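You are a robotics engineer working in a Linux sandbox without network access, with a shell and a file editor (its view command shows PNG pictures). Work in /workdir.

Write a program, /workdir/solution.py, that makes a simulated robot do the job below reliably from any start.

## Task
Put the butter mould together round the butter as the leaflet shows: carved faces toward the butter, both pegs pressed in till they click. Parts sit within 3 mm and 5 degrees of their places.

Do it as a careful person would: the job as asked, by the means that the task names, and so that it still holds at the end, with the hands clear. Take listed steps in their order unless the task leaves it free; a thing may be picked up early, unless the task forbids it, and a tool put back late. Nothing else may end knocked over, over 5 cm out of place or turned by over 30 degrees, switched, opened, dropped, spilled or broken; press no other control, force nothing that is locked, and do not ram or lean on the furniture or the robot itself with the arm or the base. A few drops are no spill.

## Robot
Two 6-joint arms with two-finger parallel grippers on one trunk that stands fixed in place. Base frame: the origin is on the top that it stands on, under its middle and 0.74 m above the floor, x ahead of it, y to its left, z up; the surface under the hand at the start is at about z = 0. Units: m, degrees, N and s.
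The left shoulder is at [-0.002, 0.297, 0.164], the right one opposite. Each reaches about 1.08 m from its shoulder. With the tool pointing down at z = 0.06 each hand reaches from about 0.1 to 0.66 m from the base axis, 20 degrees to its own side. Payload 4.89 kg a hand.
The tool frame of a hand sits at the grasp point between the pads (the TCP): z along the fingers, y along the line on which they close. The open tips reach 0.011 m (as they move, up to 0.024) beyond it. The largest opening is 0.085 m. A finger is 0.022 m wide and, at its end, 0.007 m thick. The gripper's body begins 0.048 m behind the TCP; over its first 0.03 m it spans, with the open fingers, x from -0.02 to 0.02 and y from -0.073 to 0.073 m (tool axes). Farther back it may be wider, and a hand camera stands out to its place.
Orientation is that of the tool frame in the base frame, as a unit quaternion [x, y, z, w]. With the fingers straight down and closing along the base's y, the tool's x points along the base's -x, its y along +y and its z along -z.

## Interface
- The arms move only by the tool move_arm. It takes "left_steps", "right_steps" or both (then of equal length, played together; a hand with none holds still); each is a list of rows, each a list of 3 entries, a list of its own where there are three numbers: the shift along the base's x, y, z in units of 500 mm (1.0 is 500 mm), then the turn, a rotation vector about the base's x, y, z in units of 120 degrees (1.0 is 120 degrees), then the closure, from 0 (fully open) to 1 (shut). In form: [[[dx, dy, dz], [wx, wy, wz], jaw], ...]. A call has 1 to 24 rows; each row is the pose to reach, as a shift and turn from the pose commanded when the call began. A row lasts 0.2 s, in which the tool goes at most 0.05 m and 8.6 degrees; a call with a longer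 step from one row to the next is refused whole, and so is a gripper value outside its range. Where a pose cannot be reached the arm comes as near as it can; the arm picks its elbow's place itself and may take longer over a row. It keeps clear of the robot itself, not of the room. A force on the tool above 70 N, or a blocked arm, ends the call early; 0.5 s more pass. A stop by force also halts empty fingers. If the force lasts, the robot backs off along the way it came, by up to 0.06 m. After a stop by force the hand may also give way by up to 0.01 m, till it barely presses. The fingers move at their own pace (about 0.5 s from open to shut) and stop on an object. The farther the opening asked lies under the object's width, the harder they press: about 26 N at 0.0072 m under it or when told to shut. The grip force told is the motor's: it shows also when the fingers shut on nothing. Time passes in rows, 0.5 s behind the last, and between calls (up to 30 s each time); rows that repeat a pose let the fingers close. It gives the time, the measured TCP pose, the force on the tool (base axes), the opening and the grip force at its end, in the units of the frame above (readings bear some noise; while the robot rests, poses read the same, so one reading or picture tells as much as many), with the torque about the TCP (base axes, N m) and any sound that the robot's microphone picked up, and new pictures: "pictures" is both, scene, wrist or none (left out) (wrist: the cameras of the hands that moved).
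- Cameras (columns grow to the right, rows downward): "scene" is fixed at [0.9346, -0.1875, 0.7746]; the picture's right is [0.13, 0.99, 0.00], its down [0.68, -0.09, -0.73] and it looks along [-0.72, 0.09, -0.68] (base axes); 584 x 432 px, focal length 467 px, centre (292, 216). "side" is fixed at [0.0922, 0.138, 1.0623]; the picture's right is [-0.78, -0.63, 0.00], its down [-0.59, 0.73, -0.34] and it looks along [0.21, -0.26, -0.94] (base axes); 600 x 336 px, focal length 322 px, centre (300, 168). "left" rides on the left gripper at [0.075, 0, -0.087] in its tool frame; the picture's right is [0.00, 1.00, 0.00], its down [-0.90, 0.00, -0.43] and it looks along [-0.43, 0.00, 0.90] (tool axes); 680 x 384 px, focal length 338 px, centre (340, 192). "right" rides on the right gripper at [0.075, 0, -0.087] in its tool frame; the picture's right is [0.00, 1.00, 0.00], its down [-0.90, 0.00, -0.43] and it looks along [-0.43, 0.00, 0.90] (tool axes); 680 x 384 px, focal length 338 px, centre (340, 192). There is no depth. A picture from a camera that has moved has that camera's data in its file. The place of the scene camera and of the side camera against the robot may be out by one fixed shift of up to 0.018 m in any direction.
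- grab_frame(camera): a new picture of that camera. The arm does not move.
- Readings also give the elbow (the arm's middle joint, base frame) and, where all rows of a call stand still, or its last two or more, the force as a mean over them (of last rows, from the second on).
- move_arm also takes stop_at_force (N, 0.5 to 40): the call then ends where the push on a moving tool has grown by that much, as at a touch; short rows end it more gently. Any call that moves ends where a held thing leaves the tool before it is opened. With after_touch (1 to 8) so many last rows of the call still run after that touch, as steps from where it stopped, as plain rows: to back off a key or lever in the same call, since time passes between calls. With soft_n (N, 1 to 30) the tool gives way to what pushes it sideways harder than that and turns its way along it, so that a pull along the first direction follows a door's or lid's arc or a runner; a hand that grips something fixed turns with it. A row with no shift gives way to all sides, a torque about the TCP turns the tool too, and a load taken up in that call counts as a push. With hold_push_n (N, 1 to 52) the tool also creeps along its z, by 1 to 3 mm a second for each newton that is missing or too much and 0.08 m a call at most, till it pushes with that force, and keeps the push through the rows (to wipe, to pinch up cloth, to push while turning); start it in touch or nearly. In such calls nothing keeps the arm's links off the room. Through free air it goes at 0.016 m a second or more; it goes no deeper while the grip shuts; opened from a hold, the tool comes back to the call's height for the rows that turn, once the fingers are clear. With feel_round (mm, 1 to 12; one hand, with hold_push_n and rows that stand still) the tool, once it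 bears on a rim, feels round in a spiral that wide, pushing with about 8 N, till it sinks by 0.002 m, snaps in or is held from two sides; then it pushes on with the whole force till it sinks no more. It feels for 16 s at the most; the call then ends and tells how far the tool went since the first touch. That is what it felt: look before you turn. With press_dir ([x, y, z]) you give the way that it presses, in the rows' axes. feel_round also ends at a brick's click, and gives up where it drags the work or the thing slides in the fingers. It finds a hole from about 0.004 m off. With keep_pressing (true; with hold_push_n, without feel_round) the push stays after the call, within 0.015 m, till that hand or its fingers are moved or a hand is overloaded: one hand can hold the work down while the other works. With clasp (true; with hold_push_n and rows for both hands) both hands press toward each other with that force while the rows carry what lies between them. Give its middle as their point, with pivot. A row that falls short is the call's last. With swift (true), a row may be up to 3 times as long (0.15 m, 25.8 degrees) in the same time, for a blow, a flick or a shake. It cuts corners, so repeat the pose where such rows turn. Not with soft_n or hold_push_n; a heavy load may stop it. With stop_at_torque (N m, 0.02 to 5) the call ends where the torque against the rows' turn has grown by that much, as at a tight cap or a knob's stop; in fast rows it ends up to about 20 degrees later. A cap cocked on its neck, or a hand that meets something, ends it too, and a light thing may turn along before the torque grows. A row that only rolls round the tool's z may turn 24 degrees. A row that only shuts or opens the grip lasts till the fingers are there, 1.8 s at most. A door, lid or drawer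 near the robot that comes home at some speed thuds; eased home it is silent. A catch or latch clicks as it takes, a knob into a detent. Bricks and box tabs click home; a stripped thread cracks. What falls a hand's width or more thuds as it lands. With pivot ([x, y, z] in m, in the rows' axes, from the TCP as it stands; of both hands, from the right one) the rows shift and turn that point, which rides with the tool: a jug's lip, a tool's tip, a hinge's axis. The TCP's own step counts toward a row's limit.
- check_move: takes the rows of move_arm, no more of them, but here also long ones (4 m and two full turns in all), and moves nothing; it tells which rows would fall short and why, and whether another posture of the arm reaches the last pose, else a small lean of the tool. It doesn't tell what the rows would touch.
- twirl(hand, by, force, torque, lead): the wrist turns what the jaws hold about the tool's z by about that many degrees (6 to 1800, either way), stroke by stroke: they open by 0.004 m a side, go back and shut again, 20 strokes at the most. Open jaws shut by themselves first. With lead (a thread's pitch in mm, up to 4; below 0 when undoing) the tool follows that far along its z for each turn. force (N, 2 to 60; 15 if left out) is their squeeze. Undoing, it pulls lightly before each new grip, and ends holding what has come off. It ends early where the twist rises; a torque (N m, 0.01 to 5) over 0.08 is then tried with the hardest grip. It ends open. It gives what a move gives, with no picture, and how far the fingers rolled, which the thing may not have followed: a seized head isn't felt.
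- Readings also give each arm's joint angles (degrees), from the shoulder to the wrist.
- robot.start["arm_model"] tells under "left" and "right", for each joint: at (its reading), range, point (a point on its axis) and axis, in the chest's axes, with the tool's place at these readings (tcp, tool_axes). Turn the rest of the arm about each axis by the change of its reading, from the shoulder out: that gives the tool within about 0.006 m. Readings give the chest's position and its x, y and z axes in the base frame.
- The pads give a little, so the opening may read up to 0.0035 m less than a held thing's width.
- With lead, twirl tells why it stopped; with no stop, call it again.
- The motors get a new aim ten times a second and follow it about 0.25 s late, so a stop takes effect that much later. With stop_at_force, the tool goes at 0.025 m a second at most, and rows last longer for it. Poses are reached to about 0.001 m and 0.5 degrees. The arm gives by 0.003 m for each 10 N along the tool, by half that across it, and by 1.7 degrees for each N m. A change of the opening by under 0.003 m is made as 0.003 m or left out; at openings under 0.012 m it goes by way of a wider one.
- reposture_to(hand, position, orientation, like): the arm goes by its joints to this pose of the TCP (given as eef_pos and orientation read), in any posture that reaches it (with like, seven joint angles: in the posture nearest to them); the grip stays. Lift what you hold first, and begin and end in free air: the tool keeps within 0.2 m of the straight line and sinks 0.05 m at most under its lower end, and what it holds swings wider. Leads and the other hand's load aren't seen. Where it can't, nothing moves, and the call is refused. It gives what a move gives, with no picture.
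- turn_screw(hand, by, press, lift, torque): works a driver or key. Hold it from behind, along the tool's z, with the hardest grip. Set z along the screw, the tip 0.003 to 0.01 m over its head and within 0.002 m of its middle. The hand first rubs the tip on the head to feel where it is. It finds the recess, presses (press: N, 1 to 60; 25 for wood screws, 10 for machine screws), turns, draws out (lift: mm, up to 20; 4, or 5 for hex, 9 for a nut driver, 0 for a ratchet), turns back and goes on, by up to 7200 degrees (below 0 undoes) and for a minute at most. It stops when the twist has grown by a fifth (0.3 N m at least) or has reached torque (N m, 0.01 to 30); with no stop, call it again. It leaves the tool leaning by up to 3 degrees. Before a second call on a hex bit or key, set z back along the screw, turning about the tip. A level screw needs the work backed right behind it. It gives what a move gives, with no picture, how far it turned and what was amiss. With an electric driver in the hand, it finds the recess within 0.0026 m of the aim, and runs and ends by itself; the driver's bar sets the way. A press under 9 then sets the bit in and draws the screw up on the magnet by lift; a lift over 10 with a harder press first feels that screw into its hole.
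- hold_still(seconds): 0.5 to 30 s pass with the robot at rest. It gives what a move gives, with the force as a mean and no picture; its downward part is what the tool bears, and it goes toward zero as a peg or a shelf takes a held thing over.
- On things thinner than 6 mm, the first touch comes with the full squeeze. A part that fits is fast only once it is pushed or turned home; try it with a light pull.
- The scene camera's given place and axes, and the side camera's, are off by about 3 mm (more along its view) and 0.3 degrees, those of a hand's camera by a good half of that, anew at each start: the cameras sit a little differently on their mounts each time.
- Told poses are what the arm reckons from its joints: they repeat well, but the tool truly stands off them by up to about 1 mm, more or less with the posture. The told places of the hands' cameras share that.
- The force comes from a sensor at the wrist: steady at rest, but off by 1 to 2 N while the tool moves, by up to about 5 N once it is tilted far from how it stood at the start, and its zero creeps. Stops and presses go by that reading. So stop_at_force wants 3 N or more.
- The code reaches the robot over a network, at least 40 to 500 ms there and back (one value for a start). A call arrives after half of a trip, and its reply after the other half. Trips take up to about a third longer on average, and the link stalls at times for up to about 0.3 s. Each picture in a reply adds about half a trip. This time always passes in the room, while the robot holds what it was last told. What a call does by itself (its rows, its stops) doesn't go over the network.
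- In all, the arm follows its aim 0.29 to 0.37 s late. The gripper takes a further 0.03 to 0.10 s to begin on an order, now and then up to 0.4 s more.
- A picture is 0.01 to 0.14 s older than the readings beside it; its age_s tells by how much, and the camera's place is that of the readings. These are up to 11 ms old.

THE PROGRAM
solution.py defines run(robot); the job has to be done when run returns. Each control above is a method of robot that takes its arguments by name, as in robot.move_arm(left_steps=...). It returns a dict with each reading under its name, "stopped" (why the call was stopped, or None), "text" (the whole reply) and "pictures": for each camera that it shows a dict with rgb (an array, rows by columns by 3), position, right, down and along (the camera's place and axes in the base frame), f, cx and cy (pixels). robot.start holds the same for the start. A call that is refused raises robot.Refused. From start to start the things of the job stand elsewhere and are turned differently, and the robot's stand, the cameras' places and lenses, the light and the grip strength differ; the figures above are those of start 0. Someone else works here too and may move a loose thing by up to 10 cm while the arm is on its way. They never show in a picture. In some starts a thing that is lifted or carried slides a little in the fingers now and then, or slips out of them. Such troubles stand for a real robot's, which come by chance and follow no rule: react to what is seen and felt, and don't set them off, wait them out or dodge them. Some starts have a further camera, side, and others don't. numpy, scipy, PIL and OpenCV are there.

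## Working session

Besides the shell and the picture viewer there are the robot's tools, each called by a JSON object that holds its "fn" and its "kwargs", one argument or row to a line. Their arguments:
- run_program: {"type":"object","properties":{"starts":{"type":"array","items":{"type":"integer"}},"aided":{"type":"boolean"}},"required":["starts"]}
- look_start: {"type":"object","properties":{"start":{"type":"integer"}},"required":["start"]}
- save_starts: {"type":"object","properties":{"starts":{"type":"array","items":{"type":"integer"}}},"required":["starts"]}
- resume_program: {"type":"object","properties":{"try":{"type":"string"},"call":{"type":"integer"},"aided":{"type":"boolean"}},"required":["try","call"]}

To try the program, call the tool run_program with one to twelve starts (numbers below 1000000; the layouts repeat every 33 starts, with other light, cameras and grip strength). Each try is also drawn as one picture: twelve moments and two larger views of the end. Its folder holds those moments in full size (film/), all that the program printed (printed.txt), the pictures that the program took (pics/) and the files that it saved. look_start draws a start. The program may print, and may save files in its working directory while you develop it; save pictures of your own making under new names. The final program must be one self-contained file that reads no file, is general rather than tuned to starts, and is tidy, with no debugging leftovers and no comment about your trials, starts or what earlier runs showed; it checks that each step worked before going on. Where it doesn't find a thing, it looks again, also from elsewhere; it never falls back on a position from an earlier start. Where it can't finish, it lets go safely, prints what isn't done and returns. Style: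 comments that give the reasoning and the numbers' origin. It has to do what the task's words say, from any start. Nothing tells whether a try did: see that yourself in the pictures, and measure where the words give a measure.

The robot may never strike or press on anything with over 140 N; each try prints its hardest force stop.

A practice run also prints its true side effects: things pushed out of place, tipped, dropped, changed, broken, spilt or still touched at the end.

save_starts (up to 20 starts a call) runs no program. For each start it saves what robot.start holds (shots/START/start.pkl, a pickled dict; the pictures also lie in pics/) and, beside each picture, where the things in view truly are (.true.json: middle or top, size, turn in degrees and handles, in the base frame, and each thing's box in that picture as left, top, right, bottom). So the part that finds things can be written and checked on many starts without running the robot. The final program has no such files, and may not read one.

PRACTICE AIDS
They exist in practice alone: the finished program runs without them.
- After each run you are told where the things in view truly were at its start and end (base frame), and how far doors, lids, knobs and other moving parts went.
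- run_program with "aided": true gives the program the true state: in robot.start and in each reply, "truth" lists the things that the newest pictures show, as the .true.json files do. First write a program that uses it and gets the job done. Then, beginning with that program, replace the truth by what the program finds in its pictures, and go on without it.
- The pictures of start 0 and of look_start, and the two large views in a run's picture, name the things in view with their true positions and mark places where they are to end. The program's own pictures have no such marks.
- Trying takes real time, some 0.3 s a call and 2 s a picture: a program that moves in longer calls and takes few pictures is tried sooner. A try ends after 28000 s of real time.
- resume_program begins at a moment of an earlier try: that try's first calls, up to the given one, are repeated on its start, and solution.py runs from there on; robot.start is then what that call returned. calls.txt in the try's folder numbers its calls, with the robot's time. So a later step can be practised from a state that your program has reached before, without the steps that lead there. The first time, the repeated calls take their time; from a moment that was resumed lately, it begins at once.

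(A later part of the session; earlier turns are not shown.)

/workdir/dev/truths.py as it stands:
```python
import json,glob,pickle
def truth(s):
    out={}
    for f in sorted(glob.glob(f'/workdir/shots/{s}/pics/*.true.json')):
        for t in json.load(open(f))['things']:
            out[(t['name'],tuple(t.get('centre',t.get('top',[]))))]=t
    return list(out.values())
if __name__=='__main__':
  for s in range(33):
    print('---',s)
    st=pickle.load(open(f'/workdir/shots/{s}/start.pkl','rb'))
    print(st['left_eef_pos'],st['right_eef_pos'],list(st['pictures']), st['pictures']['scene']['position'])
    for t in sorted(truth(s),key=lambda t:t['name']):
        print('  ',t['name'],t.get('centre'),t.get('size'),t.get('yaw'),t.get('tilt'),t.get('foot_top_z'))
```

```bash
cd /workdir; python3 dev/truths.py > dev/truths.txt; for k in "dairy board" "mould foot" "peg" "mould side" "shirt"; do grep "$k" dev/truths.txt | sort | uniq -c; done; for k in leaflet plunger rosette "butter pat" hoop; do grep "$k" dev/truths.txt | sed -E 's/^ +[a-z ]+ (\[[^]]*\]) \[[^]]*\]/\1/' | nl -v0 -w2 -s' ' | paste - - ; echo; done; grep scene dev/truths.txt | nl -v0 -w2;  grep -v -E "scene|---|dairy|foot|peg|side|shirt|leaflet|plunger|rosette|pat|hoop" dev/truths.txt
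```

```text
      2    blue dairy board [0.32, -0.085, 0.018] [0.68, 0.32, 0.036] -90.0 0 [0.0, 0.036]
     27    blue dairy board [0.32, -0.135, 0.018] [0.68, 0.32, 0.036] -90.0 0 [0.0, 0.036]
      2    butter mould foot [0.35, -0.085, 0.027] [0.196, 0.12, 0.03] -90.0 0 [0.012, 0.042]
     31    butter mould foot [0.35, -0.135, 0.027] [0.196, 0.12, 0.03] -90.0 0 [0.012, 0.042]
      2    locking peg [0.34, -0.265, 0.064] [0.022, 0.022, 0.104] -90.0 0 [0.012, 0.116]
     31    locking peg [0.34, -0.315, 0.064] [0.022, 0.022, 0.104] -90.0 0 [0.012, 0.116]
      2    locking peg [0.34, -0.365, 0.064] [0.022, 0.022, 0.104] -90.0 0 [0.012, 0.116]
     31    locking peg [0.34, -0.415, 0.064] [0.022, 0.022, 0.104] -90.0 0 [0.012, 0.116]
      2    narrow mould side [0.448, -0.265, 0.057] [0.055, 0.016, 0.09] -90.0 0 [0.012, 0.102]
     31    narrow mould side [0.448, -0.315, 0.057] [0.055, 0.016, 0.09] -90.0 0 [0.012, 0.102]
      2    narrow mould side [0.448, -0.365, 0.057] [0.055, 0.016, 0.09] -90.0 0 [0.012, 0.102]
     31    narrow mould side [0.448, -0.415, 0.057] [0.055, 0.016, 0.09] -90.0 0 [0.012, 0.102]
     31    wide mould side [0.363, 0.125, 0.057] [0.096, 0.016, 0.09] -90.0 0 [0.012, 0.102]
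      2    wide mould side [0.363, 0.175, 0.057] [0.096, 0.016, 0.09] -90.0 0 [0.012, 0.102]
     31    wide mould side [0.448, 0.065, 0.057] [0.096, 0.016, 0.09] -90.0 0 [0.012, 0.102]
      2    wide mould side [0.448, 0.115, 0.057] [0.096, 0.016, 0.09] -90.0 0 [0.012, 0.102]
      2    folded blue t-shirt [0.585, -0.574, 0.01] [0.189, 0.229, 0.021] 89.0 0 [-0.002, 0.022]
     30    folded blue t-shirt [0.585, -0.624, 0.01] [0.189, 0.229, 0.021] 89.0 0 [-0.002, 0.022]
      2    folded green t-shirt [0.595, -0.57, 0.031] [0.189, 0.229, 0.021] 91.0 0 [0.021, 0.042]
     30    folded green t-shirt [0.595, -0.62, 0.031] [0.189, 0.229, 0.021] 91.0 0 [0.021, 0.042]
      2    yellow t-shirt [0.608, -0.245, 0.032] None None None None
     27    yellow t-shirt [0.608, -0.295, 0.032] None None None None
 0 [0.623, 0.077, 0.133] -94.0 0 [0.0, 0.265]	 1 [0.611, 0.032, 0.133] -93.0 0 [0.0, 0.265]
 2 [0.619, 0.057, 0.133] -97.0 0 [0.0, 0.265]	 3 [0.612, 0.039, 0.133] -93.0 0 [0.0, 0.265]
 4 [0.607, 0.054, 0.133] -90.0 0 [0.0, 0.265]	 5 [0.61, 0.141, 0.133] -89.0 0 [0.0, 0.265]
 6 [0.599, 0.062, 0.133] -91.0 0 [0.0, 0.265]	 7 [0.625, 0.101, 0.133] -93.0 0 [0.0, 0.265]
 8 [0.608, 0.143, 0.133] -92.0 0 [0.0, 0.265]	 9 [0.611, 0.162, 0.133] -94.0 0 [0.0, 0.265]
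10 [0.616, 0.078, 0.133] -87.0 0 [0.0, 0.265]	11 [0.626, 0.079, 0.133] -95.0 0 [0.0, 0.265]
12 [0.605, 0.077, 0.133] -92.0 0 [0.0, 0.265]	13 [0.613, 0.056, 0.133] -94.0 0 [0.0, 0.265]
14 [0.625, 0.061, 0.133] -88.0 0 [0.0, 0.265]	15 [0.613, 0.018, 0.133] -87.0 0 [0.0, 0.265]
16 [0.62, 0.193, 0.133] -86.0 0 [0.0, 0.265]	17 [0.641, 0.06, 0.133] -90.0 0 [0.0, 0.265]
18 [0.615, 0.084, 0.133] -89.0 0 [0.0, 0.265]	19 [0.611, 0.081, 0.133] -86.0 0 [0.0, 0.265]
20 [0.627, 0.119, 0.133] -87.0 0 [0.0, 0.265]	21 [0.609, 0.065, 0.133] -92.0 0 [0.0, 0.265]
22 [0.609, 0.099, 0.133] -87.0 0 [0.0, 0.265]	23 [0.611, 0.059, 0.133] -94.0 0 [0.0, 0.265]
24 [0.618, 0.064, 0.133] -92.0 0 [0.0, 0.265]	25 [0.607, 0.133, 0.133] -86.0 0 [0.0, 0.265]
26 [0.614, 0.133, 0.133] -84.0 0 [0.0, 0.265]	27 [0.648, 0.111, 0.133] -90.0 0 [0.0, 0.265]
28 [0.613, 0.15, 0.133] -93.0 0 [0.0, 0.265]	29 [0.622, 0.163, 0.133] -93.0 0 [0.0, 0.265]
30 [0.63, 0.114, 0.133] -88.0 0 [0.0, 0.265]	31 [0.617, 0.146, 0.133] -92.0 0 [0.0, 0.265]
32 [0.608, 0.11, 0.133] -92.0 0 [0.0, 0.265]	

 0 [0.204, -0.136, 0.044] -120.0 0 [0.012, 0.075]	 1 [0.216, -0.019, 0.044] -72.0 0 [0.012, 0.075]
 2 [0.148, -0.09, 0.041] 6.0 17 [-0.001, 0.083]	 3 [0.236, -0.042, 0.044] -105.0 0 [0.012, 0.075]
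 4 [0.206, -0.144, 0.044] 26.0 0 [0.012, 0.075]	 5 [0.21, -0.085, 0.044] -90.0 0 [0.012, 0.075]
 6 [0.179, -0.127, 0.044] -19.0 0 [0.012, 0.075]	 7 [0.232, -0.061, 0.044] 169.0 0 [0.012, 0.075]
 8 [0.229, -0.057, 0.044] -137.0 0 [0.012, 0.075]	 9 [0.219, -0.059, 0.044] -112.0 0 [0.012, 0.075]
10 [0.207, -0.151, 0.044] -106.0 0 [0.012, 0.075]	11 [0.2, -0.061, 0.044] -127.0 0 [0.012, 0.075]
12 [0.21, -0.13, 0.044] -111.0 0 [0.012, 0.075]	13 [0.21, -0.085, 0.044] -90.0 0 [0.012, 0.075]
14 [0.21, -0.085, 0.044] -90.0 0 [0.012, 0.075]	15 [0.162, -0.058, 0.044] -73.0 0 [0.012, 0.075]
16 [0.179, -0.014, 0.044] -10.0 0 [0.012, 0.075]	17 [0.237, -0.088, 0.044] -171.0 0 [0.012, 0.075]
18 [0.235, -0.061, 0.044] 167.0 0 [0.012, 0.075]	19 [0.148, -0.074, 0.041] 166.0 16 [-0.001, 0.083]
20 [0.277, 0.059, 0.044] 143.0 0 [0.012, 0.075]	21 [0.211, -0.059, 0.044] -135.0 0 [0.012, 0.075]
22 [0.174, -0.023, 0.044] 63.0 0 [0.012, 0.075]	23 [0.181, 0.003, 0.044] 179.0 0 [0.012, 0.075]
24 [0.192, -0.069, 0.044] 2.0 0 [0.012, 0.075]	25 [0.182, -0.081, 0.044] 12.0 0 [0.012, 0.075]
26 [0.227, -0.113, 0.044] 4.0 0 [0.012, 0.075]	27 [0.188, -0.055, 0.044] 43.0 0 [0.012, 0.075]
28 [0.178, -0.059, 0.044] 115.0 0 [0.012, 0.075]	29 [0.183, -0.018, 0.044] -146.0 0 [0.012, 0.075]
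30 [0.237, 0.009, 0.044] -97.0 0 [0.012, 0.075]	31 [0.147, -0.093, 0.041] -69.0 18 [-0.001, 0.083]
32 [0.144, -0.103, 0.039] -88.0 24 [-0.001, 0.08]	

 0 [0.151, -0.253, 0.025] 81.0 19 [-0.001, 0.05]	 1 [0.208, -0.266, 0.027] 149.0 0 [0.012, 0.042]
 2 [0.19, -0.256, 0.027] -153.0 0 [0.012, 0.042]	 3 [0.227, -0.187, 0.027] -164.0 0 [0.012, 0.042]
 4 [0.19, -0.256, 0.027] -137.0 0 [0.012, 0.042]	 5 [0.169, -0.234, 0.027] 70.0 0 [0.012, 0.042]
 6 [0.246, -0.266, 0.027] 87.0 0 [0.012, 0.042]	 7 [0.171, -0.239, 0.027] -70.0 0 [0.012, 0.042]
 8 [0.187, -0.205, 0.027] -95.0 0 [0.012, 0.042]	 9 [0.149, -0.216, 0.025] -165.0 14 [0.0, 0.05]
10 [0.228, -0.25, 0.027] -147.0 0 [0.012, 0.042]	11 [0.184, -0.164, 0.027] -146.0 0 [0.012, 0.042]
12 [0.217, -0.324, 0.027] -166.0 0 [0.012, 0.042]	13 [0.171, -0.163, 0.027] 178.0 0 [0.012, 0.042]
14 [0.197, -0.177, 0.027] 159.0 0 [0.012, 0.042]	15 [0.21, -0.215, 0.027] -90.0 0 [0.012, 0.042]
16 [0.154, -0.121, 0.026] -161.0 16 [0.0, 0.052]	17 [0.169, -0.184, 0.027] -23.0 0 [0.012, 0.042]
18 [0.18, -0.177, 0.027] 155.0 0 [0.012, 0.042]	19 [0.26, -0.291, 0.027] 107.0 0 [0.012, 0.042]
20 [0.215, -0.194, 0.027] 93.0 0 [0.012, 0.042]	21 [0.175, -0.171, 0.027] -176.0 0 [0.012, 0.042]
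22 [0.148, -0.191, 0.025] 31.0 13 [0.0, 0.05]	23 [0.219, -0.268, 0.027] 81.0 0 [0.012, 0.042]
24 [0.186, -0.207, 0.027] 147.0 0 [0.012, 0.042]	25 [0.176, -0.178, 0.027] -5.0 0 [0.012, 0.042]
26 [0.155, -0.228, 0.026] 149.0 15 [-0.001, 0.053]	27 [0.188, -0.266, 0.027] 172.0 0 [0.012, 0.042]
28 [0.264, -0.328, 0.027] -34.0 0 [0.012, 0.042]	29 [0.207, -0.183, 0.027] 77.0 0 [0.012, 0.042]
30 [0.19, -0.286, 0.027] 51.0 0 [0.012, 0.042]	31 [0.189, -0.233, 0.027] 8.0 0 [0.012, 0.042]
32 [0.185, -0.211, 0.027] -36.0 0 [0.012, 0.042]	

 0 [0.181, -0.357, 0.035] -56.0 0 [0.012, 0.058]	 1 [0.271, -0.375, 0.035] -35.0 0 [0.012, 0.058]
 2 [0.22, -0.36, 0.035] -90.0 0 [0.012, 0.058]	 3 [0.262, -0.348, 0.035] -34.0 0 [0.012, 0.058]
 4 [0.271, -0.435, 0.035] 117.0 0 [0.012, 0.058]	 5 [0.279, -0.311, 0.035] 94.0 0 [0.012, 0.058]
 6 [0.167, -0.322, 0.035] 16.0 0 [0.012, 0.058]	 7 [0.275, -0.449, 0.035] 117.0 0 [0.012, 0.058]
 8 [0.255, -0.355, 0.035] 122.0 0 [0.012, 0.058]	 9 [0.256, -0.325, 0.035] -109.0 0 [0.012, 0.058]
10 [0.184, -0.34, 0.035] -173.0 0 [0.012, 0.058]	11 [0.176, -0.349, 0.035] -152.0 0 [0.012, 0.058]
12 [0.278, -0.441, 0.035] -175.0 0 [0.012, 0.058]	13 [0.23, -0.272, 0.035] 125.0 0 [0.012, 0.058]
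14 [0.231, -0.33, 0.035] 28.0 0 [0.012, 0.058]	15 [0.216, -0.319, 0.035] -90.0 0 [0.012, 0.058]
16 [0.224, -0.228, 0.035] -3.0 0 [0.012, 0.058]	17 [0.244, -0.308, 0.035] 38.0 0 [0.012, 0.058]
18 [0.19, -0.276, 0.035] -76.0 0 [0.012, 0.058]	19 [0.15, -0.311, 0.033] 144.0 14 [0.0, 0.066]
20 [0.242, -0.333, 0.035] -108.0 0 [0.012, 0.058]	21 [0.272, -0.396, 0.035] -50.0 0 [0.012, 0.058]
22 [0.237, -0.314, 0.035] 93.0 0 [0.012, 0.058]	23 [0.254, -0.369, 0.035] 12.0 0 [0.012, 0.058]
24 [0.174, -0.308, 0.035] 36.0 0 [0.012, 0.058]	25 [0.182, -0.294, 0.035] 77.0 0 [0.012, 0.058]
26 [0.264, -0.293, 0.035] 180.0 0 [0.012, 0.058]	27 [0.187, -0.355, 0.035] -20.0 0 [0.012, 0.058]
28 [0.297, -0.492, 0.032] 103.0 13 [0.0, 0.063]	29 [0.192, -0.288, 0.035] 104.0 0 [0.012, 0.058]
30 [0.334, -0.493, 0.031] 28.0 13 [0.0, 0.063]	31 [0.176, -0.333, 0.035] -177.0 0 [0.012, 0.058]
32 [0.273, -0.404, 0.035] -175.0 0 [0.012, 0.058]	

 0 [0.235, 0.095, 0.02] -90.0 0 [0.012, 0.028]	 1 [0.181, 0.136, 0.02] 175.0 0 [0.012, 0.028]
 2 [0.199, 0.123, 0.02] 149.0 0 [0.012, 0.028]	 3 [0.18, 0.129, 0.02] 106.0 0 [0.012, 0.028]
 4 [0.197, 0.183, 0.019] -23.0 8 [-0.003, 0.042]	 5 [0.235, 0.095, 0.02] -90.0 0 [0.012, 0.028]
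 6 [0.227, 0.124, 0.02] 8.0 0 [0.012, 0.028]	 7 [0.203, 0.147, 0.02] 105.0 0 [0.012, 0.028]
 8 [0.212, 0.129, 0.02] -140.0 0 [0.012, 0.028]	 9 [0.235, 0.095, 0.02] -90.0 0 [0.012, 0.028]
10 [0.183, 0.131, 0.02] -73.0 0 [0.012, 0.028]	11 [0.225, 0.103, 0.02] 16.0 0 [0.012, 0.028]
12 [0.201, 0.104, 0.02] 37.0 0 [0.012, 0.028]	13 [0.194, 0.11, 0.02] 151.0 0 [0.012, 0.028]
14 [0.211, 0.124, 0.02] 88.0 0 [0.012, 0.028]	15 [0.185, 0.127, 0.02] 112.0 0 [0.012, 0.028]
16 [0.155, 0.158, 0.019] -109.0 9 [-0.002, 0.04]	17 [0.203, 0.1, 0.02] -66.0 0 [0.012, 0.028]
18 [0.197, 0.134, 0.02] -134.0 0 [0.012, 0.028]	19 [0.182, 0.084, 0.02] -124.0 0 [0.012, 0.028]
20 [0.136, 0.117, 0.016] -86.0 9 [0.0, 0.033]	21 [0.164, 0.112, 0.02] -116.0 0 [0.012, 0.028]
22 [0.185, 0.153, 0.02] -48.0 0 [0.012, 0.028]	23 [0.25, 0.131, 0.02] -180.0 0 [0.012, 0.028]
24 [0.207, 0.099, 0.02] 3.0 0 [0.012, 0.028]	25 [0.259, 0.085, 0.02] 103.0 0 [0.012, 0.028]
26 [0.197, 0.136, 0.02] -77.0 0 [0.012, 0.028]	27 [0.244, 0.15, 0.02] 2.0 0 [0.012, 0.028]
28 [0.235, 0.095, 0.02] -90.0 0 [0.012, 0.028]	29 [0.207, 0.142, 0.02] -34.0 0 [0.012, 0.028]
30 [0.179, 0.139, 0.02] 4.0 0 [0.012, 0.028]	31 [0.235, 0.095, 0.02] -90.0 0 [0.012, 0.028]
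32 [0.184, 0.092, 0.02] -96.0 0 [0.012, 0.028]	

 0	[0.5608, 0.0188, 0.3367] [0.4794, -0.4521, 0.3053] ['scene', 'right', 'left', 'side'] [ 0.9346 -0.1875  0.7746]
 1	[0.4738, 0.0177, 0.276] [0.4214, -0.4498, 0.2963] ['scene', 'right', 'left', 'side'] [0.1617 0.6319 0.6539]
 2	[0.5608, 0.0158, 0.345] [0.3941, -0.494, 0.3623] ['scene', 'right', 'left', 'side'] [ 0.7092 -0.6047  0.8369]
 3	[0.5598, 0.0364, 0.352] [0.5049, -0.5907, 0.3086] ['scene', 'right', 'left', 'side'] [ 1.2105 -0.375   1.016 ]
 4	[0.3877, -0.0243, 0.3378] [0.506, -0.438, 0.3063] ['scene', 'right', 'left', 'side'] [1.1154 0.2439 0.9715]
 5	[0.3887, -0.021, 0.3394] [0.5549, -0.5027, 0.3198] ['scene', 'right', 'left', 'side'] [-0.0884 -0.0181  0.8304]
 6	[0.5584, 0.0517, 0.2935] [0.2617, -0.7236, 0.2723] ['scene', 'right', 'left', 'side'] [ 0.999  -0.5471  0.7752]
 7	[0.5582, 0.0586, 0.3324] [0.4651, -0.4285, 0.3451] ['scene', 'right', 'left', 'side'] [1.296  0.0935 0.8916]
 8	[0.5604, 0.0078, 0.3471] [0.5045, -0.4079, 0.3596] ['scene', 'right', 'left', 'side'] [ 0.2335 -0.8676  0.6454]
 9	[0.5577, 0.0573, 0.256] [0.4793, -0.4968, 0.3454] ['scene', 'right', 'left', 'side'] [ 0.8426 -0.5549  0.7661]
10	[0.4742, -0.0166, 0.2825] [0.4329, -0.5246, 0.2791] ['scene', 'right', 'left', 'side'] [ 1.0204 -0.1908  0.6552]
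11	[0.5561, 0.0715, 0.3489] [0.2727, -0.7181, 0.2716] ['scene', 'right', 'left', 'side'] [1.0221 0.035  0.7858]
12	[0.3858, -0.0462, 0.3495] [0.1561, -0.7766, 0.3113] ['scene', 'right', 'left', 'side'] [0.9103 0.1778 0.8187]
13	[0.4745, -0.0033, 0.267] [0.5604, -0.4501, 0.3213] ['scene', 'right', 'left', 'side'] [0.1809 0.671  0.638 ]
14	[0.5598, 0.0481, 0.2576] [0.5486, -0.4317, 0.2845] ['scene', 'right', 'left', 'side'] [1.1374 0.1846 0.9923]
15	[0.5598, -0.0349, 0.3018] [0.463, -0.5132, 0.2851] ['scene', 'right', 'left', 'side'] [ 1.1234 -0.5158  0.9611]
16	[0.5599, 0.045, 0.3501] [0.4966, -0.3765, 0.3601] ['scene', 'right', 'left', 'side'] [0.2131 0.7581 0.6595]
17	[0.5592, 0.0448, 0.3466] [0.4829, -0.4058, 0.3285] ['scene', 'right', 'left', 'side'] [0.1357 0.6478 0.6629]
18	[0.6125, 0.0383, 0.2741] [0.4964, -0.5298, 0.28] ['scene', 'right', 'left', 'side'] [0.1213 0.6289 0.6395]
19	[0.5596, 0.0324, 0.3567] [0.4683, -0.4513, 0.3217] ['scene', 'right', 'left', 'side'] [ 0.9693 -0.1598  0.7005]
20	[0.3885, -0.021, 0.35] [0.5523, -0.5242, 0.2647] ['scene', 'right', 'left', 'side'] [0.0629 0.6689 0.6849]
21	[0.56, 0.02, 0.3075] [0.5411, -0.4707, 0.2953] ['scene', 'right', 'left', 'side'] [ 0.9238 -0.4305  0.6961]
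22	[0.5581, 0.0574, 0.2978] [0.4549, -0.473, 0.2839] ['scene', 'right', 'left', 'side'] [ 0.9196 -0.3817  0.7081]
23	[0.5599, 0.0329, 0.3099] [0.4246, -0.4333, 0.3566] ['scene', 'right', 'left', 'side'] [ 0.8847 -0.3448  0.7731]
24	[0.5595, -0.0417, 0.3039] [0.4912, -0.5272, 0.2797] ['scene', 'right', 'left', 'side'] [ 0.9526 -0.4912  0.6818]
25	[0.5605, -0.0144, 0.3201] [0.4221, -0.4405, 0.2905] ['scene', 'right', 'left', 'side'] [ 0.8424 -0.378   0.7986]
26	[0.5611, -0.0054, 0.3031] [0.5108, -0.437, 0.3384] ['scene', 'right', 'left', 'side'] [ 0.8609 -0.4472  0.7371]
27	[0.5575, 0.0639, 0.3115] [0.2642, -0.7218, 0.2716] ['scene', 'right', 'left', 'side'] [-0.884   1.2719  1.4797]
28	[0.3868, -0.037, 0.351] [0.317, -0.7476, 0.2854] ['scene', 'right', 'left', 'side'] [ 1.087  -0.0753  0.8024]
29	[0.6312, 0.0584, 0.2837] [0.4742, -0.3743, 0.3477] ['scene', 'right', 'left', 'side'] [ 0.773  -0.2406  0.9145]
30	[0.4738, -0.0265, 0.2854] [0.4093, -0.4395, 0.3503] ['scene', 'right', 'left', 'side'] [ 0.9516 -0.0497  0.8112]
31	[0.4746, -0.0143, 0.2913] [0.2599, -0.7248, 0.2713] ['scene', 'right', 'left', 'side'] [ 1.0945 -0.0053  0.7364]
32	[0.5605, -0.0213, 0.3353] [0.4608, -0.4508, 0.2941] ['scene', 'right', 'left', 'side'] [ 1.004  -0.5618  1.0791]
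```

```bash
cd /workdir; python3 -c "
from PIL import Image
im=Image.open('shots/0/pics/000_left.png').rotate(180).resize((1700,960),Image.LANCZOS); im.save('dev/a.png')
im=Image.open('shots/0/pics/000_scene.png').crop((80,190,470,380)).resize((1560,760),Image.LANCZOS); im.save('dev/b.png')
"
```

```text
(no output)
```

View /workdir/dev/a.png

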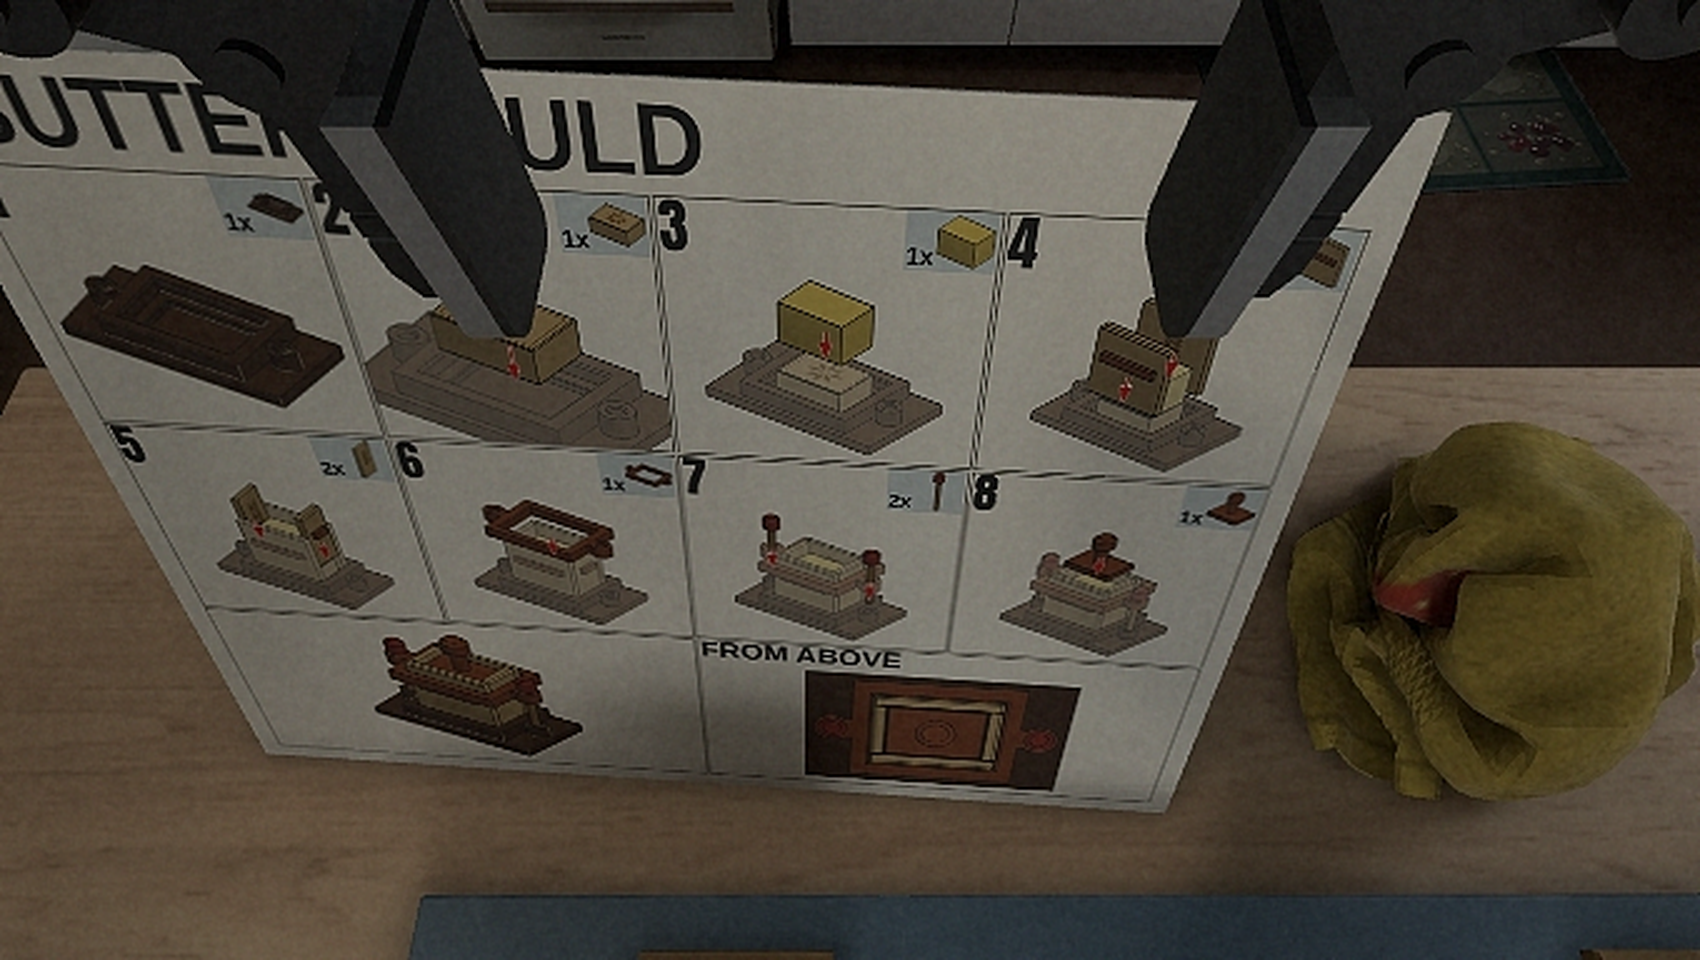

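View /workdir/dev/b.png

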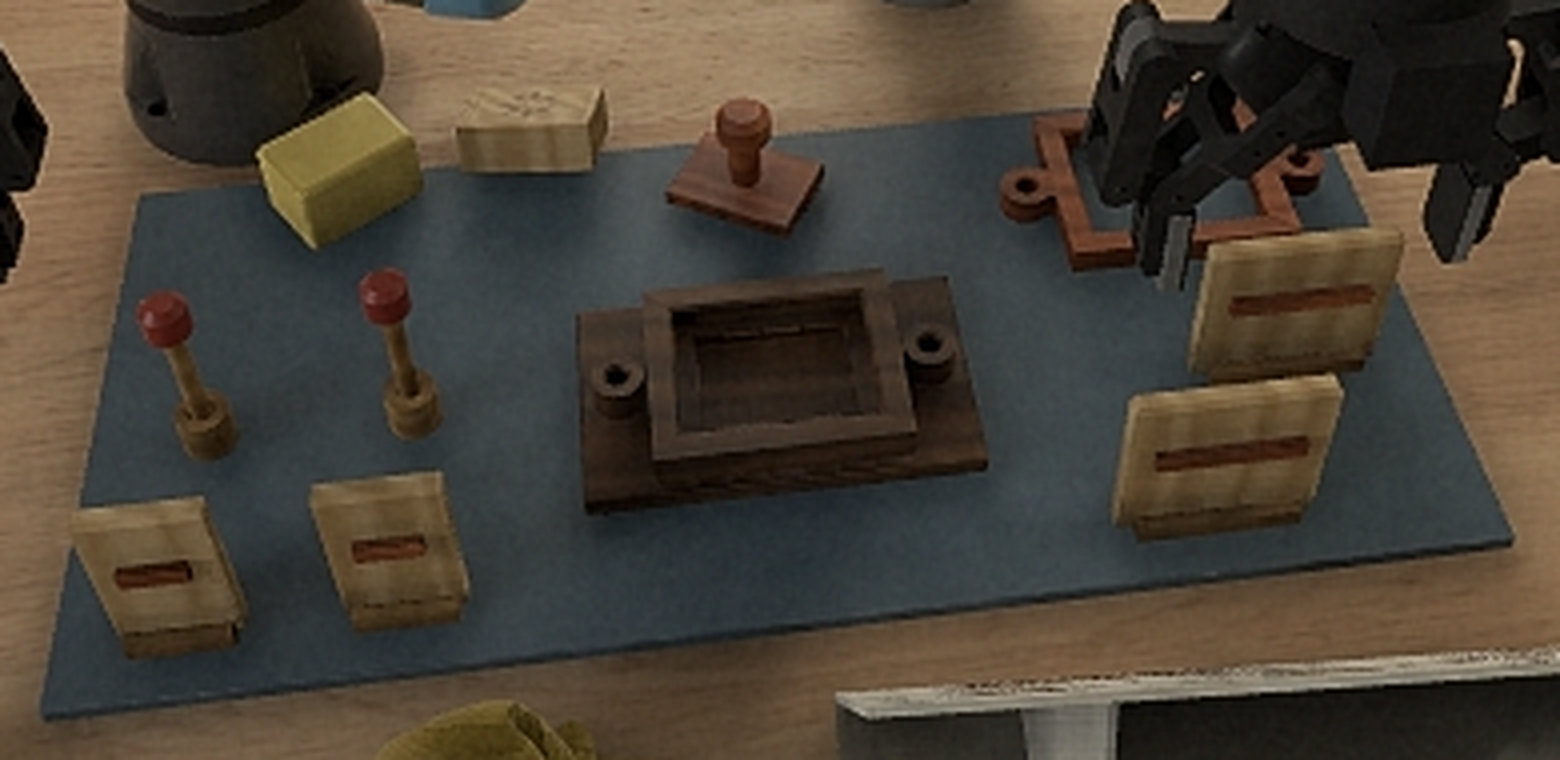

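```bash
cd /workdir; cat > dev/mont.py <<'E'
import sys
from PIL import Image, ImageDraw
def mont(files,out,cols=3,w=640,labels=None):
    ims=[Image.open(f).convert('RGB') if isinstance(f,str) else Image.fromarray(f) for f in files]
    ims=[i.resize((w,int(i.height*w/i.width)),Image.LANCZOS) for i in ims]
    h=max(i.height for i in ims); rows=(len(ims)+cols-1)//cols
    M=Image.new('RGB',(w*cols,h*rows))
    for k,i in enumerate(ims):
        M.paste(i,((k%cols)*w,(k//cols)*h))
        l=labels[k] if labels else (files[k][-40:] if isinstance(files[k],str) else str(k))
        ImageDraw.Draw(M).text(((k%cols)*w+3,(k//cols)*h+3),l,fill=(255,255,0))
    M.save(out)
if __name__=='__main__':
    mont(sys.argv[4:],sys.argv[1],int(sys.argv[2]),int(sys.argv[3]))
E
python3 dev/mont.py dev/a.png 4 480 shots/{1,2,3,4,5,8,16,20,27,28,30,32}/pics/000_scene.png; ls shots/*/pics/000_side.png | wc -l; for s in 0 1 2 3 4 5 6 7; do cat shots/$s/pics/000_left.json; echo; done
```

```text
33
{"position": [0.4856, 0.0188, 0.4236], "right": [-0.0013, 1.0, 0.0002], "down": [0.9026, 0.0011, 0.4305], "along": [0.4305, 0.0007, -0.9026], "f": 338.1, "cx": 340.0, "cy": 192.0, "age_s": 0.041}
{"position": [0.3987, 0.0178, 0.3629], "right": [0.0019, 1.0, -0.0005], "down": [0.9025, -0.0015, 0.4306], "along": [0.4306, -0.0013, -0.9025], "f": 338.1, "cx": 340.0, "cy": 192.0, "age_s": 0.116}
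{"position": [0.486, 0.0157, 0.4318], "right": [0.0012, 1.0, 0.001], "down": [0.9028, -0.0015, 0.4301], "along": [0.4301, 0.0003, -0.9028], "f": 338.1, "cx": 340.0, "cy": 192.0, "age_s": 0.029}
{"position": [0.4849, 0.0365, 0.4389], "right": [0.0017, 1.0, -0.0028], "down": [0.9024, -0.0003, 0.4308], "along": [0.4308, -0.0033, -0.9024], "f": 338.1, "cx": 340.0, "cy": 192.0, "age_s": 0.025}
{"position": [0.3126, -0.0242, 0.4247], "right": [0.0007, 1.0, -0.0012], "down": [0.9031, -0.0002, 0.4294], "along": [0.4294, -0.0013, -0.9031], "f": 338.1, "cx": 340.0, "cy": 192.0, "age_s": 0.037}
{"position": [0.3137, -0.0212, 0.4262], "right": [0.0006, 1.0, -0.0015], "down": [0.902, 0.0002, 0.4319], "along": [0.4319, -0.0017, -0.902], "f": 338.1, "cx": 340.0, "cy": 192.0, "age_s": 0.044}
{"position": [0.4831, 0.0517, 0.3803], "right": [-0.0007, 1.0, 0.0003], "down": [0.9029, 0.0005, 0.4298], "along": [0.4298, 0.0006, -0.9029], "f": 338.1, "cx": 340.0, "cy": 192.0, "age_s": 0.036}
{"position": [0.483, 0.0584, 0.4191], "right": [-0.0017, 1.0, -0.0015], "down": [0.9019, 0.0022, 0.4319], "along": [0.4319, -0.0007, -0.9019], "f": 338.1, "cx": 340.0, "cy": 192.0, "age_s": 0.023}
```

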